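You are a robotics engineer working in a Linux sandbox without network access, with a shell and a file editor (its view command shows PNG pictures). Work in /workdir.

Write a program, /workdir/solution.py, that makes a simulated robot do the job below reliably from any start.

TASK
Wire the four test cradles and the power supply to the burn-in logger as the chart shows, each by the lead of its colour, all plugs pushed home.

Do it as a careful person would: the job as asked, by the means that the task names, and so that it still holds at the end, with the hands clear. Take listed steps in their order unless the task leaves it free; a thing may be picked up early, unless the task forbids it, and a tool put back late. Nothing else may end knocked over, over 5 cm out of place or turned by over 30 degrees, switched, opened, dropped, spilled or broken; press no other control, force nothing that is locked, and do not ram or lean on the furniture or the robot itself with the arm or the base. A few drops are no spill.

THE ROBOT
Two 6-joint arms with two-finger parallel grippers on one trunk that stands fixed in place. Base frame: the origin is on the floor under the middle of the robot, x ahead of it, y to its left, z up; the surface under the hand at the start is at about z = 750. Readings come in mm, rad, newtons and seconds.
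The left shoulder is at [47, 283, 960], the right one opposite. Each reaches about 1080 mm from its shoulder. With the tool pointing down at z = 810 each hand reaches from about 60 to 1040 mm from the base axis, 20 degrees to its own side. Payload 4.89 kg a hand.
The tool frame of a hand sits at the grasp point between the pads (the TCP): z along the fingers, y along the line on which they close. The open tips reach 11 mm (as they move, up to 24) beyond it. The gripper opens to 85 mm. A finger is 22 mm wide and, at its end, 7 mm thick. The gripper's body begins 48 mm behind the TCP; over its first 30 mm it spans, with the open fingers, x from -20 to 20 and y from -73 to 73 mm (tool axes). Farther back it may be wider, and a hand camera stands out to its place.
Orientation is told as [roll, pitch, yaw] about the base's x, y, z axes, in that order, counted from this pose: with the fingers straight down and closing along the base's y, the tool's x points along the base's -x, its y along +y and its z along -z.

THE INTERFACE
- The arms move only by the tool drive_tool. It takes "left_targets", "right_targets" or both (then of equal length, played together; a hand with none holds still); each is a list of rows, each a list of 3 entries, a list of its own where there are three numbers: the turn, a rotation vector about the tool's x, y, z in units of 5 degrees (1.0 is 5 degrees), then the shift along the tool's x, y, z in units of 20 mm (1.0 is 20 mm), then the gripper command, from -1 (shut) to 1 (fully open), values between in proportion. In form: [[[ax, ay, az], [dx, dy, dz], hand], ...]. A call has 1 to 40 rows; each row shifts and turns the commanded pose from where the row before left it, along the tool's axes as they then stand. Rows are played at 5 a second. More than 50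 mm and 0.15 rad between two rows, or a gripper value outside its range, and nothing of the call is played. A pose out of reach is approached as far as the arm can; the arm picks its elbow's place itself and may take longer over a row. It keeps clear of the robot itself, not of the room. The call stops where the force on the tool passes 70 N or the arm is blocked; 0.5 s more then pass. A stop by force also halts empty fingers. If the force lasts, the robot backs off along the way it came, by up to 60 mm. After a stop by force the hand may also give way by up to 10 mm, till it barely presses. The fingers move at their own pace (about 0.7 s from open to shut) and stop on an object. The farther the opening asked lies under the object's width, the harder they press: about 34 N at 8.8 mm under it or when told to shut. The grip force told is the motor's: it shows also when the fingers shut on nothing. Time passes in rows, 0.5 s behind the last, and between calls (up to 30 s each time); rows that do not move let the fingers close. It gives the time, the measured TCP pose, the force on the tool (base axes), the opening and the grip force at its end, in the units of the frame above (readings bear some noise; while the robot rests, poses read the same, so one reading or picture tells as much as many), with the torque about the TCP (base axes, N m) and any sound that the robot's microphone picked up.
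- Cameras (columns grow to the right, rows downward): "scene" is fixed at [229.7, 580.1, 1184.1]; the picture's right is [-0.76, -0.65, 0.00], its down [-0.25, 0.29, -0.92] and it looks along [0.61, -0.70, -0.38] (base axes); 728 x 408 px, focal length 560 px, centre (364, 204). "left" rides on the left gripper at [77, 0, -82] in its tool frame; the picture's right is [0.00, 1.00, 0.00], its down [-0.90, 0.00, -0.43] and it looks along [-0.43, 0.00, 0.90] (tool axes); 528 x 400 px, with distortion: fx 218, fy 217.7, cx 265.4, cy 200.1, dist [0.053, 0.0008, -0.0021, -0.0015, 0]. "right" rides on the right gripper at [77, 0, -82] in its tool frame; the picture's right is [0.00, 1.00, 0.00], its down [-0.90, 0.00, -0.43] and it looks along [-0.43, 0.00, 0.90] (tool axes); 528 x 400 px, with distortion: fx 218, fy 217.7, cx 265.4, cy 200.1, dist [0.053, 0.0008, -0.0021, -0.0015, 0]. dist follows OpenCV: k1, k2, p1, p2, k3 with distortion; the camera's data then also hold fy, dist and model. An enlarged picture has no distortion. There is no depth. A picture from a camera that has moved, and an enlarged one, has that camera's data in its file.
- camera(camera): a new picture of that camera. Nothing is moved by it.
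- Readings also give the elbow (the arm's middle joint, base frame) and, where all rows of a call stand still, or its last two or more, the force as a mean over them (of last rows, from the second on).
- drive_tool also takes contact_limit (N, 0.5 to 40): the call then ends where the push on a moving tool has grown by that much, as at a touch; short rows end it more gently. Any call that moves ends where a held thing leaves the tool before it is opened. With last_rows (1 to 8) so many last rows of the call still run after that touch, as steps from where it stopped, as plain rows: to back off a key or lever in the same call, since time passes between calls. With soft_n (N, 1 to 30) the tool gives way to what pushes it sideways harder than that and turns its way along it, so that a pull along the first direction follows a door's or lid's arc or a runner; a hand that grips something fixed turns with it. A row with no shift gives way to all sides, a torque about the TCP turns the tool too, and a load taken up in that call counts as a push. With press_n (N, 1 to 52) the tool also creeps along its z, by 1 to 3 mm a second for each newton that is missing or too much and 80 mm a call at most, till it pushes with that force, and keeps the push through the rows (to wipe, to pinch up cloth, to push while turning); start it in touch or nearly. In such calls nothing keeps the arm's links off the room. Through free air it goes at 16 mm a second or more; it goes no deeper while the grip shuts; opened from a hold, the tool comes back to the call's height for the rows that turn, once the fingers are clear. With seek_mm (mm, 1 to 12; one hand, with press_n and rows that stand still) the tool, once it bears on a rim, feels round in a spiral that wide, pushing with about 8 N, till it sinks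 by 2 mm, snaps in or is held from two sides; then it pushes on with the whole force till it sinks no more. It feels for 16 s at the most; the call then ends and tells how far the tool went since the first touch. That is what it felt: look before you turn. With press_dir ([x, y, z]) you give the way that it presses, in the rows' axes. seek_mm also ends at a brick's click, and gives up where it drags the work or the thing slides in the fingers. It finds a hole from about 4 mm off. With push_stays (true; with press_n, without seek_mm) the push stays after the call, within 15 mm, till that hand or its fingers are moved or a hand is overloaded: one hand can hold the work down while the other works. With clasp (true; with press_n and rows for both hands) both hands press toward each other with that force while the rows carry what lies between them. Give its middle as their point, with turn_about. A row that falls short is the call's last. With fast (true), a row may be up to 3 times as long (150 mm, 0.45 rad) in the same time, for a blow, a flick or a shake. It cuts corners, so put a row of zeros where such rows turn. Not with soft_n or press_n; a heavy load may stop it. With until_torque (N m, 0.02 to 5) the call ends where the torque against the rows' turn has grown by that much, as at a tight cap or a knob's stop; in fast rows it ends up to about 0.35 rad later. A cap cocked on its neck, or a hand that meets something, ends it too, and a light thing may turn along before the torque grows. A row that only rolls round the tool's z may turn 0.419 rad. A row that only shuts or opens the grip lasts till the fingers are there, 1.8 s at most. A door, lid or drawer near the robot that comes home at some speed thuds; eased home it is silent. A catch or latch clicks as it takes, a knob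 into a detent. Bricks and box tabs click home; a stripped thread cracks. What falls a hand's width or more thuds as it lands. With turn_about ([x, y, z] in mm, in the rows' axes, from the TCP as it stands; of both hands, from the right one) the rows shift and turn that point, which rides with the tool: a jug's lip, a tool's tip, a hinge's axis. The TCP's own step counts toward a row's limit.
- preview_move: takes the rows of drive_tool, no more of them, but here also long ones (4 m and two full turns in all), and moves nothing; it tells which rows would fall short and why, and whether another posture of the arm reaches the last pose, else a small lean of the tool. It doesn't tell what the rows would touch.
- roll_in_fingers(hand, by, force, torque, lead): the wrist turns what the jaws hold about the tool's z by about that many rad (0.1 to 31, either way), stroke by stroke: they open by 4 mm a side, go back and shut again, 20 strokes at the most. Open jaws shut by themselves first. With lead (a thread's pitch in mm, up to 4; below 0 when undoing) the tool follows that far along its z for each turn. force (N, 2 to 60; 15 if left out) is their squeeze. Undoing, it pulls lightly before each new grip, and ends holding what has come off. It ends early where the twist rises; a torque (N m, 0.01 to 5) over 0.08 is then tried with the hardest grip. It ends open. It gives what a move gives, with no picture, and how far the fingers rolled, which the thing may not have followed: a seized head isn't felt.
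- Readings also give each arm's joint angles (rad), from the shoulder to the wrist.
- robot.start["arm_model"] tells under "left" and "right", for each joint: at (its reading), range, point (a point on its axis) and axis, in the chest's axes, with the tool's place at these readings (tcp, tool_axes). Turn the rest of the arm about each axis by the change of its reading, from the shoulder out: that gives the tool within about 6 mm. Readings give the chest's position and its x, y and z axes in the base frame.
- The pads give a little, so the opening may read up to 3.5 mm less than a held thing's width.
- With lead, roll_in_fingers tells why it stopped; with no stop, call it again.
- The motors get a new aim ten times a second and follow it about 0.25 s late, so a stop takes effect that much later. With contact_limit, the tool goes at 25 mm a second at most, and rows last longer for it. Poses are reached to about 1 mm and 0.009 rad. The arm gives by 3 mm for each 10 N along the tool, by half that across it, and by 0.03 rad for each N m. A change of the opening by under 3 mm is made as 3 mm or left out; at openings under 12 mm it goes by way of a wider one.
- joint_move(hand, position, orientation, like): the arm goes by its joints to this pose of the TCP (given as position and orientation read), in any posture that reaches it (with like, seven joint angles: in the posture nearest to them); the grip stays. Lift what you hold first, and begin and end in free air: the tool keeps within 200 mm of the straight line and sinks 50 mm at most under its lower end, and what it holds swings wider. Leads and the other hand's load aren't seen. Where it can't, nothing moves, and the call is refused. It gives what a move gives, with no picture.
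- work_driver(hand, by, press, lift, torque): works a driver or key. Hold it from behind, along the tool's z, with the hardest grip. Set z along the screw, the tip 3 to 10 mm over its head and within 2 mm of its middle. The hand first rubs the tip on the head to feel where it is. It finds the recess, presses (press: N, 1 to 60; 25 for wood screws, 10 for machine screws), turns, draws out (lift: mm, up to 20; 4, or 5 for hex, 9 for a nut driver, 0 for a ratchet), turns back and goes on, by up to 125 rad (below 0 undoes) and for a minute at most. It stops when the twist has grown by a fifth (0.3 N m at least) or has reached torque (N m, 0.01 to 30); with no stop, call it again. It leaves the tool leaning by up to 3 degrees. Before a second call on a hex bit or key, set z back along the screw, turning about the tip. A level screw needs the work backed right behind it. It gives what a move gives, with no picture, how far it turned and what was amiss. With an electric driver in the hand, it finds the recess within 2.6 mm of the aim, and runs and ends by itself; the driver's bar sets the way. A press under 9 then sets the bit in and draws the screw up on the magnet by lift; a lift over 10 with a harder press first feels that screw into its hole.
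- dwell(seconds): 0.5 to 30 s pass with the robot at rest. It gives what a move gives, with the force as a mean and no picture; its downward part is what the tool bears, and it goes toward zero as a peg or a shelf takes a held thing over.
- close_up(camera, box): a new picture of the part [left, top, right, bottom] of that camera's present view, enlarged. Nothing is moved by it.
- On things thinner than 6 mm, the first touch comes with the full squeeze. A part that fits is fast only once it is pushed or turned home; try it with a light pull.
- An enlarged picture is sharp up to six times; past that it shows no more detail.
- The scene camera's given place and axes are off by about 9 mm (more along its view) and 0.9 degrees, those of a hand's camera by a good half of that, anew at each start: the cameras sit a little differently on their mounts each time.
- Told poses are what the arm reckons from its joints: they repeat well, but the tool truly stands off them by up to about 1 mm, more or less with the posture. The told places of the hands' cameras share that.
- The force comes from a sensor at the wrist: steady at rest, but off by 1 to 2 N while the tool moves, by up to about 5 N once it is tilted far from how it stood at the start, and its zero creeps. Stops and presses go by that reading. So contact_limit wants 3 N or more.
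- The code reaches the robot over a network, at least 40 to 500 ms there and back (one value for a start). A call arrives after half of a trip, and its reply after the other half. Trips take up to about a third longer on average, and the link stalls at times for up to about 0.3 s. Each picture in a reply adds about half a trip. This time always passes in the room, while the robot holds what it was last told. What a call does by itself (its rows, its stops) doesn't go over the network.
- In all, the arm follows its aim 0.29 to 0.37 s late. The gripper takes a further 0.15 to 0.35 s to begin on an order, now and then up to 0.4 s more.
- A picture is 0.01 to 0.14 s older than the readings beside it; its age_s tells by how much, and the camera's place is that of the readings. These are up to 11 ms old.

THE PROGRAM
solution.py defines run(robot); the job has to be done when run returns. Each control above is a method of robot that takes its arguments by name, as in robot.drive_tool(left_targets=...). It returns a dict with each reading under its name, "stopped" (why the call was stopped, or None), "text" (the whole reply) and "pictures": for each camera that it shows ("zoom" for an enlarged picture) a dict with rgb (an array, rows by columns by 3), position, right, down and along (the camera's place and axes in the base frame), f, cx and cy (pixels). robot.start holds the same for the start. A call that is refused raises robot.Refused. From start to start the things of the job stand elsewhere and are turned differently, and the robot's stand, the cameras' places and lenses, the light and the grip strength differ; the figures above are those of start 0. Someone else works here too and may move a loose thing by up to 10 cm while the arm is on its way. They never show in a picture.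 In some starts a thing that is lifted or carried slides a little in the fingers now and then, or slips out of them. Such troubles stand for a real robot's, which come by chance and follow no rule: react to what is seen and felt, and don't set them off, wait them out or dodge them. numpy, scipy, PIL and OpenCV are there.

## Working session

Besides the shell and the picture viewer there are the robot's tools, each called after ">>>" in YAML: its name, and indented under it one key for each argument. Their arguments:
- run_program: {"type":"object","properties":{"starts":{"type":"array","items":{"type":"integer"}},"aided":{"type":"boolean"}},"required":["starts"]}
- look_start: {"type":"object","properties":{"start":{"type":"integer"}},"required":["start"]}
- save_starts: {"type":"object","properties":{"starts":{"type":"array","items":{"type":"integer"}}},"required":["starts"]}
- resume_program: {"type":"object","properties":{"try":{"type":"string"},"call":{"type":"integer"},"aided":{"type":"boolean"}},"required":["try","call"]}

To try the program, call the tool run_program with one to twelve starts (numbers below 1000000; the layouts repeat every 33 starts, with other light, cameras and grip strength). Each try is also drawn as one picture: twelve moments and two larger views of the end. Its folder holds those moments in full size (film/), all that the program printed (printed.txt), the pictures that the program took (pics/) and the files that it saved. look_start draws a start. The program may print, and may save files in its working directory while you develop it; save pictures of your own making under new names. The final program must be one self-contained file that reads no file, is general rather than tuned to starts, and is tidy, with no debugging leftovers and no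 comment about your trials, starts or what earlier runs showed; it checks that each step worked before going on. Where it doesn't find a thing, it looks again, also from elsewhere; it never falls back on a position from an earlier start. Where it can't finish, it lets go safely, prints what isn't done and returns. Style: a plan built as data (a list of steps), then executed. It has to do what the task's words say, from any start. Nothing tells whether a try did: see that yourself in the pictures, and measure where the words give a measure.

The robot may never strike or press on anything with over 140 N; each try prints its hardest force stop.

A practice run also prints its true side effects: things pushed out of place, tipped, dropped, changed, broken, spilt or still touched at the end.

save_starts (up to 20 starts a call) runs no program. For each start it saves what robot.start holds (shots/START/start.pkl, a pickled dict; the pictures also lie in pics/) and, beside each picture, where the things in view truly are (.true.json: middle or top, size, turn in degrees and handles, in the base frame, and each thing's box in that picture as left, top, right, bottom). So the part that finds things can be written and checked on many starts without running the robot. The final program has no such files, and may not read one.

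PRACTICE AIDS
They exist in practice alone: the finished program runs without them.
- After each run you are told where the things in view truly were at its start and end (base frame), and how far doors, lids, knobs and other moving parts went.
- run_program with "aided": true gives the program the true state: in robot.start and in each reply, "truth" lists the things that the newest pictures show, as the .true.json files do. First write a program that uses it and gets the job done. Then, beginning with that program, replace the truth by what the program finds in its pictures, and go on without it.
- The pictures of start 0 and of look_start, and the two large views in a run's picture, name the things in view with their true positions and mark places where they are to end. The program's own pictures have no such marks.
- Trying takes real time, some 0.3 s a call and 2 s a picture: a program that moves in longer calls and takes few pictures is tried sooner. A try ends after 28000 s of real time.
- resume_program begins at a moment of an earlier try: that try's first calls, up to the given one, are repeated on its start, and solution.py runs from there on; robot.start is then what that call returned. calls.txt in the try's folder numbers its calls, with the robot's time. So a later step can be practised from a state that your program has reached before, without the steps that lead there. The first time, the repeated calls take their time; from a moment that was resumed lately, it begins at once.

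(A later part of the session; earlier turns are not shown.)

>>> run_program:
  starts: [519,603,2,640,665,26,604,699,516,227,611,642]
  aided: true

```text
start 519: the program ran to its end; ended at 778 s after 381 calls; force stops 0; side effects: none; picture: runs/036_start519/film.png
truly, at the start (base frame, mm): black lead middle [805.0, 123.0, 753.0]; round black plug middle [805.0, 345.0, 754.0], turned 0.0 degrees; round black plug middle [824.0, -97.0, 755.0], turned -167.0 degrees; red lead middle [810.0, 42.0, 752.0]; narrow red plug middle [818.0, 262.0, 754.0], turned -2.0 degrees; wide red plug middle [799.0, -180.0, 754.0], turned 178.0 degrees; blue lead middle [730.0, 71.0, 752.0]; narrow blue plug middle [713.0, 290.0, 754.0], turned 4.0 degrees; wide blue plug middle [745.0, -150.0, 754.0], turned -176.0 degrees; yellow lead middle [709.0, -165.0, 752.0]; wide yellow plug middle [717.0, 56.0, 754.0], turned -2.0 degrees; narrow yellow plug middle [701.0, -385.0, 754.0], turned 178.0 degrees; white lead middle [670.0, 105.0, 752.0]; wide white plug middle [653.0, 326.0, 754.0], turned 4.0 degrees; narrow white plug middle [688.0, -115.0, 754.0], turned -176.0 degrees; scroll wheel middle [920.0, -205.0, 830.0], turned to -0.0 degrees (shut 0.0, open 360.0)
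truly, at the end (base frame, mm): black lead middle [757.0, 207.0, 769.0]; round black plug middle [842.0, 360.0, 792.0], turned -90.0 degrees; round black plug middle [842.0, 55.0, 792.0], turned -90.0 degrees; red lead middle [752.0, 114.0, 769.0]; narrow red plug middle [840.0, 259.0, 792.0], turned -90.0 degrees; wide red plug middle [841.0, -28.0, 792.0], turned -90.0 degrees; blue lead middle [730.0, 77.0, 769.0]; narrow blue plug middle [840.0, 155.0, 792.0], turned -90.0 degrees; wide blue plug middle [841.0, 10.0, 791.0], turned -90.0 degrees; yellow lead middle [727.0, -152.0, 771.0]; wide yellow plug middle [841.0, -106.0, 792.0], turned -90.0 degrees; narrow yellow plug middle [840.0, -205.0, 792.0], turned -90.0 degrees; white lead middle [741.0, -187.0, 770.0]; wide white plug middle [841.0, -67.0, 792.0], turned -90.0 degrees; narrow white plug middle [840.0, -310.0, 792.0], turned -90.0 degrees; scroll wheel middle [920.0, -205.0, 830.0], turned to -0.0 degrees (shut 0.0, open 360.0)
truly, parts that move: scroll wheel turns from 0 (shut) to 360 (open) degrees: -0 at the start, -0 to -0 on the way, -0 at the end; right mouse button turns from 0 (shut) to 1 (open) degrees: -0 at the start, -0 to -0 on the way, -0 at the end; left mouse button turns from 0 (shut) to 1 (open) degrees: -0 at the start, -0 to -0 on the way, -0 at the end; yellow thumb button slides from 0 (shut) to 1 (open) mm: -0 at the start, -0 to -0 on the way, -0 at the end

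start 603: the program ran to its end; ended at 728 s after 378 calls; force stops 0; side effects: none; picture: runs/036_start603/film.png
truly, at the start (base frame, mm): black lead middle [787.0, 165.0, 752.0]; round black plug middle [789.0, 386.0, 754.0], turned -1.0 degrees; round black plug middle [786.0, -54.0, 754.0], turned -170.0 degrees; red lead middle [762.0, 12.0, 753.0]; narrow red plug middle [756.0, 232.0, 754.0], turned 1.0 degrees; wide red plug middle [766.0, -210.0, 754.0], turned -178.0 degrees; blue lead middle [792.0, 73.0, 753.0]; narrow blue plug middle [773.0, 292.0, 754.0], turned 5.0 degrees; wide blue plug middle [807.0, -148.0, 754.0], turned -176.0 degrees; yellow lead middle [765.0, -114.0, 752.0]; wide yellow plug middle [705.0, 100.0, 754.0], turned 15.0 degrees; narrow yellow plug middle [825.0, -326.0, 754.0], turned -164.0 degrees; white lead middle [698.0, -41.0, 752.0]; wide white plug middle [673.0, 179.0, 754.0], turned 7.0 degrees; narrow white plug middle [724.0, -260.0, 754.0], turned -173.0 degrees; scroll wheel middle [920.0, -260.0, 830.0], turned to -0.0 degrees (shut 0.0, open 360.0)
truly, at the end (base frame, mm): black lead middle [758.0, 257.0, 770.0]; round black plug middle [842.0, 410.0, 792.0], turned -90.0 degrees; round black plug middle [842.0, 105.0, 792.0], turned -90.0 degrees; red lead middle [752.0, 164.0, 769.0]; narrow red plug middle [840.0, 310.0, 792.0], turned -90.0 degrees; wide red plug middle [841.0, 22.0, 792.0], turned -90.0 degrees; blue lead middle [730.0, 126.0, 770.0]; narrow blue plug middle [840.0, 204.0, 792.0], turned -90.0 degrees; wide blue plug middle [841.0, 60.0, 792.0], turned -90.0 degrees; yellow lead middle [727.0, -102.0, 771.0]; wide yellow plug middle [841.0, -56.0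, 792.0], turned -90.0 degrees; narrow yellow plug middle [840.0, -155.0, 792.0], turned -90.0 degrees; white lead middle [741.0, -138.0, 770.0]; wide white plug middle [841.0, -17.0, 792.0], turned -90.0 degrees; narrow white plug middle [840.0, -260.0, 792.0], turned -90.0 degrees; scroll wheel middle [920.0, -155.0, 830.0], turned to -0.0 degrees (shut 0.0, open 360.0)
truly, parts that move: scroll wheel turns from 0 (shut) to 360 (open) degrees: -0 at the start, -0 to -0 on the way, -0 at the end; right mouse button turns from 0 (shut) to 1 (open) degrees: -0 at the start, -0 to -0 on the way, -0 at the end; left mouse button turns from 0 (shut) to 1 (open) degrees: -0 at the start, -0 to -0 on the way, -0 at the end; yellow thumb button slides from 0 (shut) to 1 (open) mm: -0 at the start, -0 to -0 on the way, -0 at the end

start 2: the program ran to its end; ended at 754 s after 390 calls; force stops 0; side effects: none; picture: runs/036_start2/film.png
truly, at the start (base frame, mm): black lead middle [792.0, 25.0, 753.0]; round black plug middle [773.0, 244.0, 755.0], turned 2.0 degrees; round black plug middle [788.0, -194.0, 754.0], turned -180.0 degrees; red lead middle [812.0, -179.0, 752.0]; narrow red plug middle [818.0, 41.0, 754.0], turned -2.0 degrees; wide red plug middle [804.0, -400.0, 754.0], turned 178.0 degrees; blue lead middle [766.0, 81.0, 752.0]; narrow blue plug middle [798.0, 299.0, 754.0], turned -5.0 degrees; wide blue plug middle [740.0, -138.0, 754.0], turned 172.0 degrees; yellow lead middle [696.0, -203.0, 752.0]; wide yellow plug middle [703.0, 19.0, 754.0], turned -2.0 degrees; narrow yellow plug middle [688.0, -423.0, 754.0], turned 178.0 degrees; white lead middle [670.0, -33.0, 752.0]; wide white plug middle [692.0, 188.0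, 754.0], turned -5.0 degrees; narrow white plug middle [649.0, -252.0, 754.0], turned 175.0 degrees; scroll wheel middle [920.0, -360.0, 830.0], turned to -0.0 degrees (shut 0.0, open 360.0)
truly, at the end (base frame, mm): black lead middle [757.0, 157.0, 769.0]; round black plug middle [842.0, 310.0, 792.0], turned -90.0 degrees; round black plug middle [842.0, 5.0, 792.0], turned -90.0 degrees; red lead middle [752.0, 64.0, 769.0]; narrow red plug middle [840.0, 209.0, 792.0], turned -90.0 degrees; wide red plug middle [841.0, -78.0, 792.0], turned -90.0 degrees; blue lead middle [730.0, 26.0, 770.0]; narrow blue plug middle [840.0, 104.0, 792.0], turned -90.0 degrees; wide blue plug middle [841.0, -39.0, 792.0], turned -90.0 degrees; yellow lead middle [727.0, -202.0, 771.0]; wide yellow plug middle [841.0, -156.0, 792.0], turned -90.0 degrees; narrow yellow plug middle [840.0, -256.0, 792.0], turned -90.0 degrees; white lead middle [741.0, -238.0, 770.0]; wide white plug middle [841.0, -117.0, 792.0], turned -90.0 degrees; narrow white plug middle [840.0, -360.0, 792.0], turned -90.0 degrees; scroll wheel middle [921.0, 210.0, 830.0], turned to -0.0 degrees (shut 0.0, open 360.0)
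truly, parts that move: scroll wheel turns from 0 (shut) to 360 (open) degrees: -0 at the start, -0 to -0 on the way, -0 at the end; right mouse button turns from 0 (shut) to 1 (open) degrees: -0 at the start, -0 to -0 on the way, -0 at the end; left mouse button turns from 0 (shut) to 1 (open) degrees: -0 at the start, -0 to -0 on the way, -0 at the end; yellow thumb button slides from 0 (shut) to 1 (open) mm: -0 at the start, -0 to -0 on the way, -0 at the end

start 640: the program ran to its end; ended at 783 s after 409 calls; force stops 0; side effects: none; picture: runs/036_start640/film.png
truly, at the start (base frame, mm): black lead middle [811.0, -1.0, 752.0]; round black plug middle [818.0, 221.0, 754.0], turned -2.0 degrees; round black plug middle [804.0, -223.0, 754.0], turned 178.0 degrees; red lead middle [763.0, -54.0, 753.0]; narrow red plug middle [758.0, 165.0, 754.0], turned 1.0 degrees; wide red plug middle [770.0, -273.0, 755.0], turned -170.0 degrees; blue lead middle [758.0, 28.0, 753.0]; narrow blue plug middle [776.0, 247.0, 754.0], turned -5.0 degrees; wide blue plug middle [740.0, -192.0, 754.0], turned 175.0 degrees; yellow lead middle [757.0, -165.0, 753.0]; wide yellow plug middle [715.0, 51.0, 754.0], turned 2.0 degrees; narrow yellow plug middle [814.0, -378.0, 754.0], turned -167.0 degrees; white lead middle [631.0, -95.0, 752.0]; wide white plug middle [631.0, 126.0, 754.0], turned 0.0 degrees; narrow white plug middle [632.0, -315.0, 754.0], turned -180.0 degrees; scroll wheel middle [920.0, -255.0, 830.0], turned to -0.0 degrees (shut 0.0, open 360.0)
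truly, at the end (base frame, mm): black lead middle [757.0, 157.0, 769.0]; round black plug middle [842.0, 310.0, 792.0], turned -90.0 degrees; round black plug middle [842.0, 5.0, 792.0], turned -90.0 degrees; red lead middle [752.0, 64.0, 769.0]; narrow red plug middle [840.0, 210.0, 792.0], turned -90.0 degrees; wide red plug middle [841.0, -78.0, 792.0], turned -90.0 degrees; blue lead middle [730.0, 26.0, 770.0]; narrow blue plug middle [840.0, 104.0, 792.0], turned -90.0 degrees; wide blue plug middle [841.0, -39.0, 792.0], turned -90.0 degrees; yellow lead middle [727.0, -202.0, 771.0]; wide yellow plug middle [841.0, -156.0, 792.0], turned -90.0 degrees; narrow yellow plug middle [840.0, -256.0, 792.0], turned -90.0 degrees; white lead middle [741.0, -237.0, 769.0]; wide white plug middle [841.0, -117.0, 792.0], turned -90.0 degrees; narrow white plug middle [840.0, -360.0, 791.0], turned -90.0 degrees; scroll wheel middle [921.0, 210.0, 830.0], turned to -0.0 degrees (shut 0.0, open 360.0)
truly, parts that move: scroll wheel turns from 0 (shut) to 360 (open) degrees: -0 at the start, -0 to -0 on the way, -0 at the end; right mouse button turns from 0 (shut) to 1 (open) degrees: -0 at the start, -0 to -0 on the way, -0 at the end; left mouse button turns from 0 (shut) to 1 (open) degrees: -0 at the start, -0 to -0 on the way, -0 at the end; yellow thumb button slides from 0 (shut) to 1 (open) mm: -0 at the start, -0 to -0 on the way, -0 at the end

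start 665: the program ran to its end; ended at 786 s after 407 calls; force stops 0; side effects: none; picture: runs/036_start665/film.png
truly, at the start (base frame, mm): black lead middle [811.0, 41.0, 752.0]; round black plug middle [808.0, 263.0, 754.0], turned 0.0 degrees; round black plug middle [814.0, -180.0, 754.0], turned -179.0 degrees; red lead middle [772.0, -115.0, 753.0]; narrow red plug middle [779.0, 93.0, 754.0], turned -24.0 degrees; wide red plug middle [762.0, -330.0, 754.0], turned 174.0 degrees; blue lead middle [739.0, 48.0, 752.0]; narrow blue plug middle [739.0, 268.0, 754.0], turned 0.0 degrees; wide blue plug middle [734.0, -174.0, 757.0], turned 178.0 degrees; yellow lead middle [769.0, -64.0, 753.0]; wide yellow plug middle [822.0, 151.0, 755.0], turned -15.0 degrees; narrow yellow plug middle [716.0, -277.0, 754.0], turned 166.0 degrees; white lead middle [657.0, -75.0, 752.0]; wide white plug middle [678.0, 145.0, 754.0], turned -5.0 degrees; narrow white plug middle [636.0, -295.0, 754.0], turned 175.0 degrees; scroll wheel middle [920.0, -360.0, 830.0], turned to -0.0 degrees (shut 0.0, open 360.0)
truly, at the end (base frame, mm): black lead middle [757.0, 157.0, 769.0]; round black plug middle [842.0, 310.0, 792.0], turned -90.0 degrees; round black plug middle [842.0, 5.0, 792.0], turned -90.0 degrees; red lead middle [752.0, 64.0, 769.0]; narrow red plug middle [840.0, 209.0, 792.0], turned -90.0 degrees; wide red plug middle [841.0, -78.0, 792.0], turned -90.0 degrees; blue lead middle [730.0, 27.0, 770.0]; narrow blue plug middle [840.0, 104.0, 792.0], turned -90.0 degrees; wide blue plug middle [841.0, -39.0, 792.0], turned -90.0 degrees; yellow lead middle [727.0, -202.0, 771.0]; wide yellow plug middle [841.0, -156.0,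 792.0], turned -90.0 degrees; narrow yellow plug middle [840.0, -255.0, 792.0], turned -90.0 degrees; white lead middle [741.0, -237.0, 770.0]; wide white plug middle [841.0, -117.0, 792.0], turned -90.0 degrees; narrow white plug middle [840.0, -360.0, 792.0], turned -90.0 degrees; scroll wheel middle [920.0, -255.0, 830.0], turned to -0.0 degrees (shut 0.0, open 360.0)
truly, parts that move: scroll wheel turns from 0 (shut) to 360 (open) degrees: -0 at the start, -0 to -0 on the way, -0 at the end; right mouse button turns from 0 (shut) to 1 (open) degrees: -0 at the start, -0 to -0 on the way, -0 at the end; left mouse button turns from 0 (shut) to 1 (open) degrees: -0 at the start, -0 to -0 on the way, -0 at the end; yellow thumb button slides from 0 (shut) to 1 (open) mm: -0 at the start, -0 to -0 on the way, -0 at the end

start 26: the program ran to its end; ended at 827 s after 427 calls; force stops 0; side effects: none; picture: runs/036_start26/film.png
truly, at the start (base frame, mm): black lead middle [799.0, 25.0, 754.0]; round black plug middle [799.0, 246.0, 754.0], turned 0.0 degrees; round black plug middle [827.0, -193.0, 754.0], turned -163.0 degrees; red lead middle [798.0, -164.0, 753.0]; narrow red plug middle [820.0, 54.0, 755.0], turned -8.0 degrees; wide red plug middle [780.0, -384.0, 754.0], turned 175.0 degrees; blue lead middle [804.0, -51.0, 754.0]; narrow blue plug middle [820.0, 168.0, 754.0], turned -4.0 degrees; wide blue plug middle [818.0, -268.0, 755.0], turned -163.0 degrees; yellow lead middle [726.0, -75.0, 752.0]; wide yellow plug middle [720.0, 147.0, 754.0], turned 2.0 degrees; narrow yellow plug middle [732.0, -295.0, 754.0], turned -178.0 degrees; white lead middle [689.0, 84.0, 752.0]; wide white plug middle [736.0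, 301.0, 754.0], turned -12.0 degrees; narrow white plug middle [643.0, -131.0, 754.0], turned 168.0 degrees; scroll wheel middle [920.0, -255.0, 830.0], turned to -0.0 degrees (shut 0.0, open 360.0)
truly, at the end (base frame, mm): black lead middle [758.0, 157.0, 769.0]; round black plug middle [842.0, 310.0, 792.0], turned -90.0 degrees; round black plug middle [842.0, 5.0, 792.0], turned -90.0 degrees; red lead middle [752.0, 64.0, 769.0]; narrow red plug middle [840.0, 209.0, 792.0], turned -90.0 degrees; wide red plug middle [841.0, -78.0, 792.0], turned -90.0 degrees; blue lead middle [730.0, 26.0, 770.0]; narrow blue plug middle [840.0, 104.0, 792.0], turned -90.0 degrees; wide blue plug middle [841.0, -39.0, 792.0], turned -90.0 degrees; yellow lead middle [727.0, -202.0, 770.0]; wide yellow plug middle [841.0, -156.0, 791.0], turned -90.0 degrees; narrow yellow plug middle [840.0, -255.0, 792.0], turned -90.0 degrees; white lead middle [741.0, -238.0, 770.0]; wide white plug middle [841.0, -117.0, 792.0], turned -90.0 degrees; narrow white plug middle [840.0, -360.0, 792.0], turned -90.0 degrees; scroll wheel middle [921.0, 210.0, 830.0], turned to -0.0 degrees (shut 0.0, open 360.0)
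truly, parts that move: scroll wheel turns from 0 (shut) to 360 (open) degrees: -0 at the start, -0 to -0 on the way, -0 at the end; right mouse button turns from 0 (shut) to 1 (open) degrees: -0 at the start, -0 to -0 on the way, -0 at the end; left mouse button turns from 0 (shut) to 1 (open) degrees: -0 at the start, -0 to -0 on the way, -0 at the end
setback with the blue lead: the plug slipped out

start 604: the program ran to its end; ended at 831 s after 385 calls; force stops 0; side effects: none; picture: runs/036_start604/film.png
truly, at the start (base frame, mm): black lead middle [884.0, -157.0, 752.0]; round black plug middle [882.0, 64.0, 754.0], turned 0.0 degrees; round black plug middle [884.0, -379.0, 754.0], turned -179.0 degrees; red lead middle [859.0, -228.0, 752.0]; narrow red plug middle [869.0, -9.0, 754.0], turned 1.0 degrees; wide red plug middle [845.0, -447.0, 754.0], turned 178.0 degrees; blue lead middle [830.0, -64.0, 753.0]; narrow blue plug middle [784.0, 151.0, 754.0], turned 12.0 degrees; wide blue plug middle [856.0, -282.0, 757.0], turned 173.0 degrees; yellow lead middle [733.0, -259.0, 753.0]; wide yellow plug middle [759.0, -39.0, 754.0], turned -4.0 degrees; narrow yellow plug middle [710.0, -478.0, 754.0], turned 175.0 degrees; white lead middle [749.0, -146.0, 752.0]; wide white plug middle [723.0, 74.0, 754.0], turned 6.0 degrees; narrow white plug middle [774.0, -364.0, 754.0], turned -173.0 degrees; scroll wheel middle [970.0, -460.0, 830.0], turned to -0.0 degrees (shut 0.0, open 360.0)
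truly, at the end (base frame, mm): black lead middle [806.0, 55.0, 771.0]; round black plug middle [892.0, 210.0, 792.0], turned -90.0 degrees; round black plug middle [892.0, -95.0, 792.0], turned -90.0 degrees; red lead middle [802.0, -34.0, 768.0]; narrow red plug middle [890.0, 109.0, 792.0], turned -90.0 degrees; wide red plug middle [891.0, -178.0, 792.0], turned -90.0 degrees; blue lead middle [780.0, -73.0, 770.0]; narrow blue plug middle [890.0, 4.0, 792.0], turned -90.0 degrees; wide blue plug middle [891.0, -139.0, 792.0], turned -90.0 degrees; yellow lead middle [777.0, -302.0, 771.0]; wide yellow plug middle [891.0, -256.0, 792.0], turned -90.0 degrees; narrow yellow plug middle [890.0, -355.0, 792.0], turned -90.0 degrees; white lead middle [791.0, -337.0, 770.0]; wide white plug middle [891.0, -217.0, 792.0], turned -90.0 degrees; narrow white plug middle [890.0, -461.0, 792.0], turned -90.0 degrees; scroll wheel middle [970.0, -355.0, 830.0], turned to -0.0 degrees (shut 0.0, open 360.0)
truly, parts that move: scroll wheel turns from 0 (shut) to 360 (open) degrees: -0 at the start, -0 to -0 on the way, -0 at the end; right mouse button turns from 0 (shut) to 1 (open) degrees: -0 at the start, -0 to -0 on the way, -0 at the end; left mouse button turns from 0 (shut) to 1 (open) degrees: -0 at the start, -0 to -0 on the way, -0 at the end; yellow thumb button slides from 0 (shut) to 1 (open) mm: -0 at the start, -0 to -0 on the way, -0 at the end

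start 699: the program ran to its end; ended at 880 s after 379 calls; force stops 0; side effects: none; picture: runs/036_start699/film.png
truly, at the start (base frame, mm): black lead middle [816.0, -110.0, 752.0]; round black plug middle [811.0, 112.0, 754.0], turned 1.0 degrees; round black plug middle [820.0, -331.0, 754.0], turned -179.0 degrees; red lead middle [773.0, -95.0, 752.0]; narrow red plug middle [772.0, 124.0, 754.0], turned -2.0 degrees; wide red plug middle [770.0, -316.0, 754.0], turned 180.0 degrees; blue lead middle [764.0, 22.0, 753.0]; narrow blue plug middle [801.0, 236.0, 754.0], turned -9.0 degrees; wide blue plug middle [734.0, -193.0, 754.0], turned -176.0 degrees; yellow lead middle [675.0, -135.0, 752.0]; wide yellow plug middle [627.0, 81.0, 754.0], turned 9.0 degrees; narrow yellow plug middle [721.0, -350.0, 754.0], turned -168.0 degrees; white lead middle [681.0, 28.0, 753.0]; wide white plug middle [737.0, 241.0, 754.0], turned -12.0 degrees; narrow white plug middle [641.0, -185.0, 754.0], turned -176.0 degrees; scroll wheel middle [921.0, 160.0, 830.0], turned to -0.0 degrees (shut 0.0, open 360.0)
truly, at the end (base frame, mm): black lead middle [757.0, 107.0, 769.0]; round black plug middle [842.0, 260.0, 792.0], turned -90.0 degrees; round black plug middle [842.0, -45.0, 792.0], turned -90.0 degrees; red lead middle [752.0, 15.0, 769.0]; narrow red plug middle [840.0, 159.0, 792.0], turned -90.0 degrees; wide red plug middle [841.0, -128.0, 792.0], turned -90.0 degrees; blue lead middle [730.0, -24.0, 770.0]; narrow blue plug middle [840.0, 54.0, 792.0], turned -90.0 degrees; wide blue plug middle [841.0, -89.0, 792.0], turned -90.0 degrees; yellow lead middle [727.0, -254.0, 769.0]; wide yellow plug middle [841.0, -206.0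, 792.0], turned -90.0 degrees; narrow yellow plug middle [840.0, -305.0, 792.0], turned -90.0 degrees; white lead middle [740.0, -285.0, 773.0]; wide white plug middle [841.0, -167.0, 792.0], turned -90.0 degrees; narrow white plug middle [840.0, -410.0, 792.0], turned -90.0 degrees; scroll wheel middle [920.0, -305.0, 830.0], turned to -0.0 degrees (shut 0.0, open 360.0)
truly, parts that move: scroll wheel turns from 0 (shut) to 360 (open) degrees: -0 at the start, -0 to -0 on the way, -0 at the end; right mouse button turns from 0 (shut) to 1 (open) degrees: -0 at the start, -0 to -0 on the way, -0 at the end; left mouse button turns from 0 (shut) to 1 (open) degrees: -0 at the start, -0 to -0 on the way, -0 at the end

start 516: the program ran to its end; ended at 860 s after 435 calls; force stops 0; side effects: none; picture: runs/036_start516/film.png
truly, at the start (base frame, mm): black lead middle [851.0, -118.0, 752.0]; round black plug middle [851.0, 102.0, 754.0], turned -2.0 degrees; round black plug middle [859.0, -338.0, 754.0], turned 179.0 degrees; red lead middle [837.0, -223.0, 753.0]; narrow red plug middle [874.0, -7.0, 754.0], turned -11.0 degrees; wide red plug middle [804.0, -442.0, 754.0], turned 171.0 degrees; blue lead middle [729.0, -163.0, 752.0]; narrow blue plug middle [668.0, 48.0, 754.0], turned 17.0 degrees; wide blue plug middle [797.0, -374.0, 754.0], turned -163.0 degrees; yellow lead middle [763.0, -233.0, 754.0]; wide yellow plug middle [762.0, -19.0, 754.0], turned 14.0 degrees; narrow yellow plug middle [728.0, -447.0, 754.0], turned 178.0 degrees; white lead middle [798.0, -35.0, 752.0]; wide white plug middle [837.0, 181.0, 754.0], turned -15.0 degrees; narrow white plug middle [721.0, -236.0, 755.0], turned 143.0 degrees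; scroll wheel middle [970.0, -355.0, 830.0], turned to -0.0 degrees (shut 0.0, open 360.0)
truly, at the end (base frame, mm): black lead middle [806.0, 55.0, 769.0]; round black plug middle [892.0, 210.0, 791.0], turned -90.0 degrees; round black plug middle [892.0, -95.0, 792.0], turned -90.0 degrees; red lead middle [802.0, -32.0, 767.0]; narrow red plug middle [890.0, 109.0, 792.0], turned -90.0 degrees; wide red plug middle [891.0, -178.0, 791.0], turned -90.0 degrees; blue lead middle [780.0, -73.0, 769.0]; narrow blue plug middle [890.0, 5.0, 792.0], turned -90.0 degrees; wide blue plug middle [891.0, -139.0, 792.0], turned -90.0 degrees; yellow lead middle [777.0, -302.0, 771.0]; wide yellow plug middle [891.0, -256.0, 792.0], turned -90.0 degrees; narrow yellow plug middle [890.0, -356.0, 792.0], turned -90.0 degrees; white lead middle [791.0, -336.0, 770.0]; wide white plug middle [891.0, -217.0, 792.0], turned -90.0 degrees; narrow white plug middle [890.0, -460.0, 792.0], turned -90.0 degrees; scroll wheel middle [970.0, -355.0, 830.0], turned to -0.0 degrees (shut 0.0, open 360.0)
truly, parts that move: scroll wheel turns from 0 (shut) to 360 (open) degrees: -0 at the start, -0 to -0 on the way, -0 at the end; right mouse button turns from 0 (shut) to 1 (open) degrees: -0 at the start, -0 to -0 on the way, -0 at the end; left mouse button turns from 0 (shut) to 1 (open) degrees: -0 at the start, -0 to -0 on the way, -0 at the end; yellow thumb button slides from 0 (shut) to 1 (open) mm: -0 at the start, -0 to -0 on the way, -0 at the end

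start 227: the program ran to its end; ended at 941 s after 418 calls; force stops 0; side effects: none; picture: runs/036_start227/film.png
truly, at the start (base frame, mm): black lead middle [822.0, 98.0, 752.0]; round black plug middle [813.0, 320.0, 754.0], turned 2.0 degrees; round black plug middle [830.0, -123.0, 754.0], turned -178.0 degrees; red lead middle [765.0, 36.0, 752.0]; narrow red plug middle [758.0, 257.0, 754.0], turned 2.0 degrees; wide red plug middle [771.0, -185.0, 754.0], turned -178.0 degrees; blue lead middle [779.0, 119.0, 752.0]; narrow blue plug middle [768.0, 339.0, 754.0], turned 3.0 degrees; wide blue plug middle [789.0, -102.0, 754.0], turned -177.0 degrees; yellow lead middle [675.0, 11.0, 752.0]; wide yellow plug middle [699.0, 231.0, 754.0], turned -6.0 degrees; narrow yellow plug middle [650.0, -208.0, 754.0], turned 174.0 degrees; white lead middle [656.0, 144.0, 752.0]; wide white plug middle [666.0, 365.0, 754.0], turned -2.0 degrees; narrow white plug middle [648.0, -76.0, 754.0], turned 178.0 degrees; scroll wheel middle [920.0, -155.0, 830.0], turned to -0.0 degrees (shut 0.0, open 360.0)
truly, at the end (base frame, mm): black lead middle [757.0, 257.0, 769.0]; round black plug middle [842.0, 410.0, 792.0], turned -90.0 degrees; round black plug middle [842.0, 105.0, 792.0], turned -90.0 degrees; red lead middle [751.0, 164.0, 768.0]; narrow red plug middle [840.0, 309.0, 792.0], turned -90.0 degrees; wide red plug middle [841.0, 22.0, 791.0], turned -91.0 degrees; blue lead middle [730.0, 127.0, 770.0]; narrow blue plug middle [840.0, 205.0, 792.0], turned -90.0 degrees; wide blue plug middle [841.0, 60.0, 791.0], turned -90.0 degrees; yellow lead middle [727.0, -102.0, 771.0]; wide yellow plug middle [841.0, -56.0, 792.0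], turned -90.0 degrees; narrow yellow plug middle [840.0, -155.0, 792.0], turned -90.0 degrees; white lead middle [741.0, -137.0, 770.0]; wide white plug middle [841.0, -17.0, 792.0], turned -90.0 degrees; narrow white plug middle [840.0, -260.0, 792.0], turned -90.0 degrees; scroll wheel middle [921.0, 310.0, 830.0], turned to -0.0 degrees (shut 0.0, open 360.0)
truly, parts that move: scroll wheel turns from 0 (shut) to 360 (open) degrees: -0 at the start, -0 to -0 on the way, -0 at the end; right mouse button turns from 0 (shut) to 1 (open) degrees: -0 at the start, -0 to -0 on the way, -0 at the end; left mouse button turns from 0 (shut) to 1 (open) degrees: -0 at the start, -0 to -0 on the way, -0 at the end; yellow thumb button slides from 0 (shut) to 1 (open) mm: -0 at the start, -0 to -0 on the way, -0 at the end

start 611: the program ran to its end; ended at 765 s after 403 calls; force stops 0; side effects: none; picture: runs/036_start611/film.png
truly, at the start (base frame, mm): black lead middle [803.0, -55.0, 752.0]; round black plug middle [817.0, 166.0, 754.0], turned -4.0 degrees; round black plug middle [789.0, -276.0, 754.0], turned 176.0 degrees; red lead middle [811.0, -181.0, 752.0]; narrow red plug middle [828.0, 38.0, 754.0], turned -4.0 degrees; wide red plug middle [794.0, -402.0, 754.0], turned 176.0 degrees; blue lead middle [732.0, -31.0, 752.0]; narrow blue plug middle [730.0, 189.0, 754.0], turned -1.0 degrees; wide blue plug middle [747.0, -252.0, 754.0], turned -173.0 degrees; yellow lead middle [679.0, -102.0, 752.0]; wide yellow plug middle [619.0, 111.0, 754.0], turned 16.0 degrees; narrow yellow plug middle [739.0, -314.0, 754.0], turned -164.0 degrees; white lead middle [632.0, -213.0, 752.0]; wide white plug middle [623.0,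 8.0, 754.0], turned 3.0 degrees; narrow white plug middle [643.0, -433.0, 754.0], turned -177.0 degrees; scroll wheel middle [920.0, -355.0, 830.0], turned to -0.0 degrees (shut 0.0, open 360.0)
truly, at the end (base frame, mm): black lead middle [757.0, 57.0, 770.0]; round black plug middle [842.0, 210.0, 792.0], turned -90.0 degrees; round black plug middle [842.0, -95.0, 792.0], turned -91.0 degrees; red lead middle [752.0, -36.0, 768.0]; narrow red plug middle [840.0, 109.0, 791.0], turned -90.0 degrees; wide red plug middle [841.0, -178.0, 792.0], turned -90.0 degrees; blue lead middle [730.0, -73.0, 770.0]; narrow blue plug middle [840.0, 4.0, 792.0], turned -90.0 degrees; wide blue plug middle [841.0, -139.0, 792.0], turned -90.0 degrees; yellow lead middle [727.0, -303.0, 769.0]; wide yellow plug middle [841.0, -256.0, 792.0], turned -90.0 degrees; narrow yellow plug middle [840.0, -355.0, 792.0], turned -90.0 degrees; white lead middle [740.0, -335.0, 774.0]; wide white plug middle [841.0, -217.0, 792.0], turned -90.0 degrees; narrow white plug middle [840.0, -461.0, 792.0], turned -90.0 degrees; scroll wheel middle [920.0, -355.0, 830.0], turned to -0.0 degrees (shut 0.0, open 360.0)
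truly, parts that move: scroll wheel turns from 0 (shut) to 360 (open) degrees: -0 at the start, -0 to -0 on the way, -0 at the end; right mouse button turns from 0 (shut) to 1 (open) degrees: -0 at the start, -0 to -0 on the way, -0 at the end; left mouse button turns from 0 (shut) to 1 (open) degrees: -0 at the start, -0 to -0 on the way, -0 at the end

start 642: the program ran to its end; ended at 718 s after 384 calls; force stops 0; side effects: none; picture: runs/036_start642/film.png
truly, at the start (base frame, mm): black lead middle [878.0, -90.0, 752.0]; round black plug middle [879.0, 132.0, 754.0], turned 0.0 degrees; round black plug middle [877.0, -312.0, 754.0], turned 180.0 degrees; red lead middle [859.0, -170.0, 752.0]; narrow red plug middle [871.0, 50.0, 754.0], turned -3.0 degrees; wide red plug middle [847.0, -391.0, 754.0], turned 177.0 degrees; blue lead middle [801.0, -43.0, 752.0]; narrow blue plug middle [801.0, 177.0, 754.0], turned 0.0 degrees; wide blue plug middle [800.0, -265.0, 754.0], turned 180.0 degrees; yellow lead middle [727.0, -158.0, 752.0]; wide yellow plug middle [747.0, 59.0, 754.0], turned 10.0 degrees; narrow yellow plug middle [714.0, -375.0, 754.0], turned 174.0 degrees; white lead middle [755.0, -134.0, 753.0]; wide white plug middle [700.0, 80.0, 754.0], turned 9.0 degrees; narrow white plug middle [805.0, -348.0, 754.0], turned -166.0 degrees; scroll wheel middle [971.0, 160.0, 830.0], turned to -0.0 degrees (shut 0.0, open 360.0)
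truly, at the end (base frame, mm): black lead middle [807.0, 107.0, 769.0]; round black plug middle [892.0, 260.0, 792.0], turned -90.0 degrees; round black plug middle [892.0, -45.0, 792.0], turned -90.0 degrees; red lead middle [802.0, 14.0, 769.0]; wide red plug middle [891.0, -128.0, 792.0], turned -90.0 degrees; blue lead middle [780.0, -23.0, 770.0]; narrow blue plug middle [890.0, 54.0, 792.0], turned -90.0 degrees; wide blue plug middle [891.0, -89.0, 792.0], turned -90.0 degrees; yellow lead middle [777.0, -253.0, 769.0]; wide yellow plug middle [891.0, -206.0, 792.0], turned -90.0 degrees; narrow yellow plug middle [890.0, -305.0, 792.0], turned -90.0 degrees; white lead middle [790.0, -285.0, 774.0]; wide white plug middle [891.0, -167.0, 792.0], turned -90.0 degrees; narrow white plug middle [890.0, -410.0, 792.0], turned -90.0 degrees; scroll wheel middle [971.0, 160.0, 830.0], turned to -0.0 degrees (shut 0.0, open 360.0); right mouse button middle [979.0, 178.0, 833.0], turned to -0.0 degrees (shut 0.0, open 1.0)
truly, parts that move: scroll wheel turns from 0 (shut) to 360 (open) degrees: -0 at the start, -0 to -0 on the way, -0 at the end; right mouse button turns from 0 (shut) to 1 (open) degrees: -0 at the start, -0 to -0 on the way, -0 at the end; left mouse button turns from 0 (shut) to 1 (open) degrees: -0 at the start, -0 to -0 on the way, -0 at the end; yellow thumb button slides from 0 (shut) to 1 (open) mm: -0 at the start, -0 to -0 on the way, -0 at the end
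```

```bash
cd /workdir; cat src/*.py > solution.py; mkdir -p dev/src_036; cp src/*.py dev/src_036/; python sm.py 'runs/036_*' | cut -c1-260; grep -l "out of reach" runs/036_*/log.txt; grep -h UNSEEN runs/036_*/log.txt | sort | uniq -c; grep "> survey" runs/036_start642/log.txt | tail -1; grep -B14 -A8 "slipped out" runs/036_start26/log.txt | grep -v "pic p" | cut -c1-220
```

```text
2(2) 10/10: W= Y= K= R=r10 B= Kr+ Kl+ Ww+ Wn+h~#213 Rw+ Rn+ Yw+ Yn+ Bw+ Bn+ real=1072
26(26) 10/10: W= Y= K=r15 B=r13ADX#96 R=r13 B=r10:SLIP#143 B=r10 Kr+ Kl+ Ww+ Wn+ Rw+ Rn+ Yw+ Yn+ Bw+ Bn+ real=1189
227(29) 10/10: Y= K=r10OD#49 K=r13 B= W= R= Kr+ Kl+ Ww+ Wn+ Rw+ Rn+h#286 Yw+ Yn+ Bw+h#363 Bn+h#390 real=1225
516(21) 10/10: Y= W= B= R=OD#93 K=r6 R=OD#141 R= Wn+ Ww+ Rn+ Rw+ Kr+ Kl+ Yw+ Yn+ Bw+ Bn+h~#404 real=1259
519(24) 10/10: B= Y= K=r10r15e#71 W= R=r13 Kr+ Kl+ Ww+ Wn+ Rw+ Rn+ Yw+ Yn+ Bw+ Bn+ real=1064
603(9) 10/10: B=r10r10 W= R= Y= K= Kr+ Kl+ Ww+ Wn+ Rw+ Rn+ Yw+ Yn+ Bw+ Bn+ real=1009
604(10) 10/10: Y= W= K=r19!r19! B=r6 R=r10 Rw+ Rn+ Ww+ Wn+ Kr+ Kl+ Yw+ Yn+ Bw+ Bn+ real=1113
611(17) 10/10: W= Y= R=OD#71 R= B= K=r13 Kr+ Kl+ Yw+ Yn+ Rw+ Rn+ Ww+ Wn+ Bw+ Bn+ real=1114
640(13) 10/10: W= Y=DX#49 R=r10 Y=r10 B= K=r13 Kr+ Kl+ Ww+ Wn+ Rw+ Rn+h~#278 Yw+ Yn+ Bw+h#357 Bn+ real=1104
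642(15) 10/10: W= R=r13 B= Y= K=r17r15 Kr+ Kl+ Yw+ Yn+ Rw+ Rn+ Ww+ Wn+ Bw+ Bn+ real=1053
665(5) 10/10: B= W= R= Y=OD#95 Y= K=r6 Kr+ Kl+ Ww+ Wn+ Rw+ Rn+ Yw+ Yn+ Bw+ Bn+ real=1111
699(6) 10/10: W= Y= B= K=r10r13 R= Kr+ Kl+ Yw+ Yn+ Rw+ Rn+ Ww+ Wn+ Bw+ Bn+ real=1150
> survey (0.4s)  seated 10 blar0.97 blar0.61 yelw0.70 yeln0.70 redw0.70 redn0.70 whiw0.59 whin0.50 bluw0.62 blun0.36
  #148 289.2 l 1 [773.1, 226.8, 782.6] [  0.  -14.9  91.8] F [0.8, -0.2, 0.2] gap 21.7 0.1 {'contact_limit': 6.0}  
  #149 290.8 l 4 [773.2, 226.6, 776.3] [ -0.1 -14.9  91.8] F [1.5, 0.1, 1.6] gap 21.7 0.5 {'contact_limit': 6.0}  
  #150 292.4 l 2 [772.5, 227.1, 776.6] [ -0.1 -14.8  91.8] F [1.0, -1.0, 3.1] gap 12.9 38.6   
> took 12.9 [-14.3   0.   26.6]
  #151 295.2 r 2 [805.4, -205.8, 783.7] [ 10.    0.1 -82.9] F [-0.3, 0.6, 0.3] gap 25.9 0.1 {'contact_limit': 6.0}  
  #152 296.8 r 4 [806.0, -205.4, 776.3] [ 10.    0.1 -82.9] F [-0.2, 0.7, 2.8] gap 25.9 0.0 {'contact_limit': 6.0}  
  #153 298.4 r 2 [805.9, -205.3, 776.5] [ 10.1   0.1 -82.9] F [-0.4, 0.5, 2.8] gap 17.5 38.7   
> took 17.5 [-14.9   0.   23.4]
  #154 302.2 l 2 [773.1, 226.9, 851.9] [ -0.1 -14.9  91.8] F [1.1, -0.8, -0.4] gap 12.9 39.1 {'contact_limit': 6.0}  
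  #154 302.2 r 2 [805.9, -205.5, 851.5] [ 10.    0.1 -82.9] F [0.0, 0.3, -0.5] gap 17.5 38.2 {'contact_limit': 6.0}  
  #155 303.9 l 1 [773.1, 226.9, 851.7] [ -0.1 -14.9  91.8] F [1.2, -0.6, -0.3] gap 12.9 39.2 {'contact_limit': 6.0}  
  #155 303.9 r 1 [784.1, -205.7, 851.7] [ 10.    0.1 -82.9] F [0.7, 0.7, 0.2] gap 17.5 39.0 {'contact_limit': 6.0}  
  #156 309.0 l 7 [715.2, 314.9, 852.2] [  0.1 -15.3  91.3] F [1.6, -0.5, 0.0] gap 12.9 38.4 {'contact_limit': 6.0} stopped in row 3 (right hand): the held thing left the tool; the commanded  
  #156 309.0 r 7 [723.2, -116.5, 851.6] [  6.4   0.  -85.8] F [0.4, 0.2, 0.0] gap 0.0 29.7 {'contact_limit': 6.0} stopped in row 3 (right hand): the held thing left the tool; the commanded  
!!! do: the plug slipped out
  #157 310.0 l 1 [715.2, 314.7, 852.2] [  0.1 -15.3  91.3] F [1.5, -0.4, -0.1] gap 12.9 38.8 {'contact_limit': 6.0}  
  #158 314.9 l 19 [715.2, 315.4, 779.6] [  0.1 -15.3  91.3] F [1.2, 0.4, 2.0] gap 12.9 38.1 {'contact_limit': 6.0} stopped in row 19 (left hand): the force on the tool changed by as much as  
  #159 315.9 l 1 [715.2, 315.4, 779.2] [  0.2 -15.3  91.2] F [0.9, 0.3, 4.6] gap 12.9 38.5 {'contact_limit': 6.0}  
  #160 317.9 l 2 [715.1, 315.4, 779.7] [  0.2 -15.3  91.2] F [0.6, -0.4, 0.6] gap 18.9 0.1   
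  #160 317.9 r 2 [723.2, -116.5, 851.7] [  6.4   0.  -85.9] F [0.2, 0.3, 0.1] gap 5.9 0.0   
  #161 319.7 l 1 [714.7, 315.3, 802.8] [  0.1 -15.3  91.3] F [0.8, -0.5, -0.4] gap 18.9 0.0 {'contact_limit': 8}  
  #161 319.7 r 1 [723.1, -116.6, 876.7] [  6.4   0.  -85.9] F [0.0, 0.4, -0.4] gap 5.9 0.0 {'contact_limit': 8}  
  #162 320.9 l 2 [714.8, 315.2, 872.4] [  0.1 -15.2  91.2] F [1.5, -0.2, -0.4] gap 18.9 0.1   
```

View /workdir/runs/036_start642/film.png

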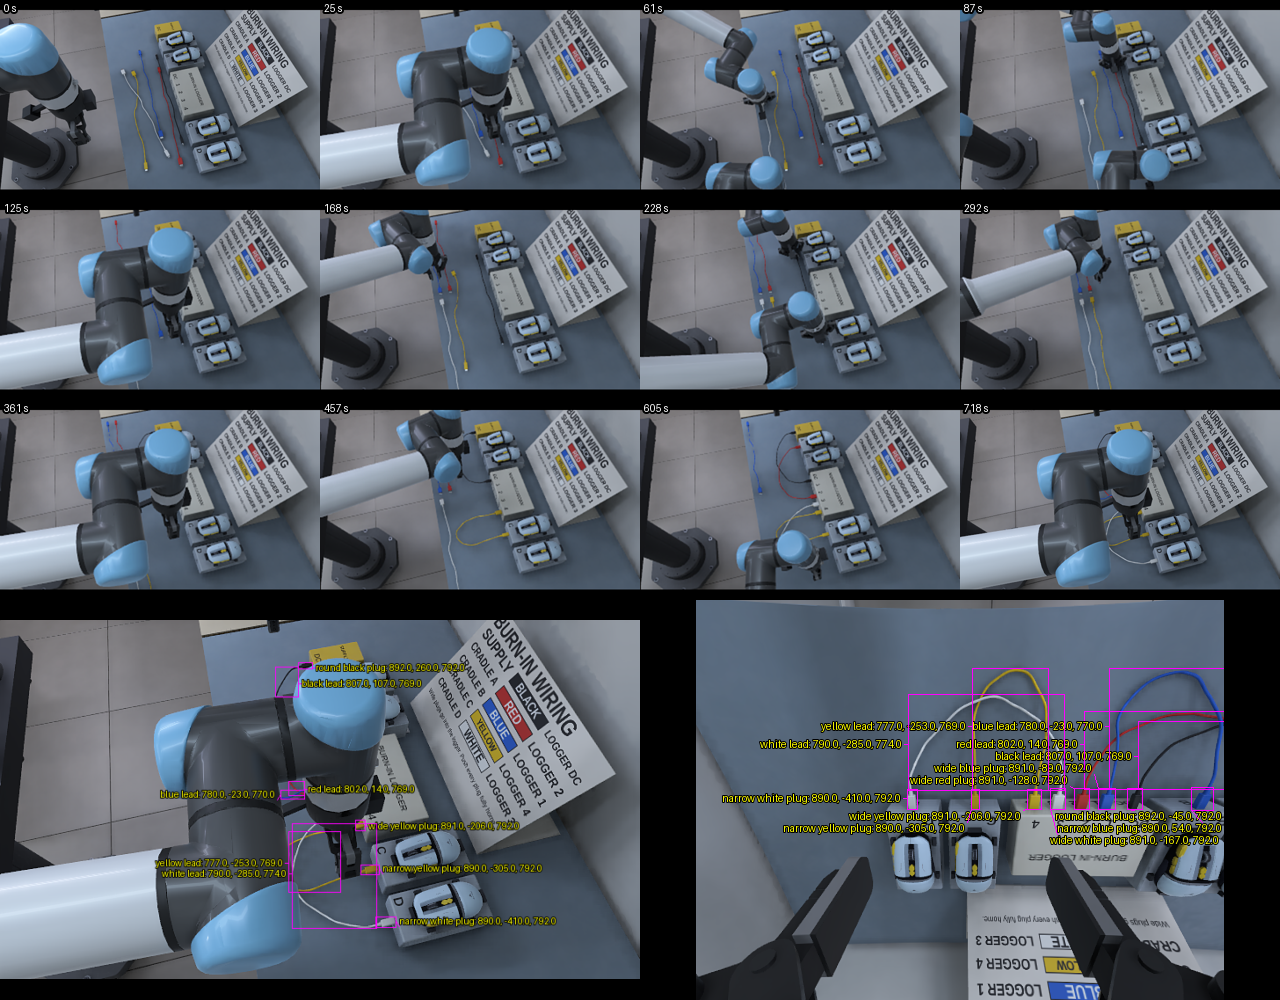

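```bash
cd /workdir; diff <(cat dev/src_030/*.py) solution.py; python -m pyflakes solution.py 2>&1 | head; md5sum solution.py
```

```text
386a387,390
> # How far the bench top extends before the row of boxes, and to the left of that row's middle.
> BENCH_DEPTH = 266.0
> BENCH_END = 552.0
> 
467c471
<     black = ramp(neutral + 0.1 * ramp(-light, 0.55, 1.0), 0.025, 0.08)
---
>     black = ramp(neutral + 0.18 * ramp(-light, 0.6, 0.95), 0.025, 0.08)
472c476,477
<     likeness["black"] = plain * ramp(-light, 0.08, 0.36) * black
---
>     darkest = np.minimum(cv2.erode(light, disc(9)), -0.55)
>     likeness["black"] = plain * ramp(light / darkest, 0.15, 0.65) * black
488c493
<         self.top = np.zeros(shape, bool)
---
>         self.top = (face - self.cells[..., 0] < BENCH_DEPTH) & (self.cells[..., 1] - middle < BENCH_END)
508,510c513
<         cast = bluishness(background)
<         top = cast > np.percentile(cast[seen], 70) - 0.2
<         self.slant[part][use], self.top[part][use] = slant[use], top[use]
---
>         self.slant[part][use] = slant[use]
1305,1307c1308,1321
<     def best_grip(self, end, hands, to_plug_in):
<         """The best way to take a plug. If it is to be plugged in, a grip that can push it home is
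<         preferred, and as a last resort one on its cord will do to move it."""
---
>     def taker(self, hand, end):
>         """The hand on a plug's side, or the other one if the plug has strayed out of its reach."""
>         other = self.rig.other(hand)
>         spare = {each: max(each.spare_reach(grip.pose.shifted(UP * 70))
>                            for grip in itertools.islice(body_grips(each, self.plugs[end]), 2))
>                  for each in (hand, other)}
>         return other if spare[hand] < min(10, spare[other]) else hand
> 
>     def best_grip(self, end, hands, to_plug_in, laid=None):
>         """The best way to take a plug, and to reach the place where it is to be laid, if there is one.
> 
>         If it is to be plugged in, a grip that can push it home is preferred, and as a last resort one
>         on its cord will do to move it.
>         """
1322c1336,1338
<                 spare = min(grip.hand.spare_reach(grip.pose.shifted(UP * up)) for up in (0, 70))
---
>                 poses = [moved(grip.pose, plug, stop.at, plug.yaw + wrap(stop.yaw - plug.yaw))
>                          for stop in (plug, laid) if stop]
>                 spare = min(grip.hand.spare_reach(pose.shifted(UP * up)) for pose in poses for up in (0, 70))
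1586c1602,1603
<         """Take a plug only to move it; gives the grip."""
---
>         """Take the plug on a hand's side of a lead only to move it; gives the grip."""
>         hand = self.taker(hand, end)
1613c1630
<                     grip = self.best_grip(end, [hand], False) or blocked
---
>                     grip = self.best_grip(end, [self.taker(hand, end)], False) or blocked
1616c1633
<                     choices.append((cost, grip, end, place))
---
>                     choices.append((cost, hand, grip, end, place))
1619c1636
<         _, grip, end, place = min(choices, key=lambda choice: choice[0])
---
>         _, hand, grip, end, place = min(choices, key=lambda choice: choice[0])
1621c1638
<             self.draw_aside(grip.hand, end)
---
>             self.draw_aside(hand, end)
1623c1640
<             self.put_down(self.pick_up(grip.hand, end), end, *place)
---
>             self.put_down(self.pick_up(hand, end), end, *place)
1628c1645
<         up or has a plug that is hard to take, only that is put right."""
---
>         up or has a plug that is hard to take or to reach, only that is put right."""
1637,1638c1654,1657
<         curled = slack > 110
<         if not curled:
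---
>         takers = [self.taker(hand, end) for hand, end in ends.items()]
>         curled, strayed = slack > 110, np.not_equal(takers, self.rig.hands)
>         in_order = not (curled or strayed.any())
>         if in_order:
1640c1659,1660
<         grips = {end: self.best_grip(end, [hand], False) for hand, end in ends.items()}
---
>         laid = {end: step.lane.laid(self.plugs[end], hand.side) for hand, end in ends.items() if in_order}
>         grips = {end: self.best_grip(end, [hand], False, laid.get(end)) for hand, end in zip(takers, pair)}
1642c1662
<         if curled or costs.max() == 100 or (attempt % 3 and costs.max() > max(18, costs.min() + 4)):
---
>         if not in_order or costs.max() == 100 or (attempt % 3 and costs.max() > max(18, costs.min() + 4)):
1644c1664
<             k = np.argmin(costs + np.maximum(beyond, 0) / 20)
---
>             k = np.argmin(costs + np.maximum(beyond, 0) / 20 - 15 * strayed)
1647c1667,1668
<             self.put_down(grip, pair[k], anchor, CORD_LENGTH + 15 + 20 * curled)
---
>             shift = strayed[k] * np.array([-80, -80 * grip.hand.side])
>             self.put_down(grip, pair[k], anchor, CORD_LENGTH + 15 + 20 * curled, shift)
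1652,1654c1673,1674
<             laid = step.lane.laid(plug, hand.side)
<             goals[hand] = holds[end].pose(np.append(laid.at, BENCH_Z + plug_height(plug) / 2),
<                                           hand.aim.angles[2] + wrap(laid.yaw - plug.yaw))
---
>             goals[hand] = holds[end].pose(np.append(laid[end].at, BENCH_Z + plug_height(plug) / 2),
>                                           hand.aim.angles[2] + wrap(laid[end].yaw - plug.yaw))
python3.13: No module named pyflakes
75fdc526be3ae5b720bd5e09bb24562c  solution.py
```

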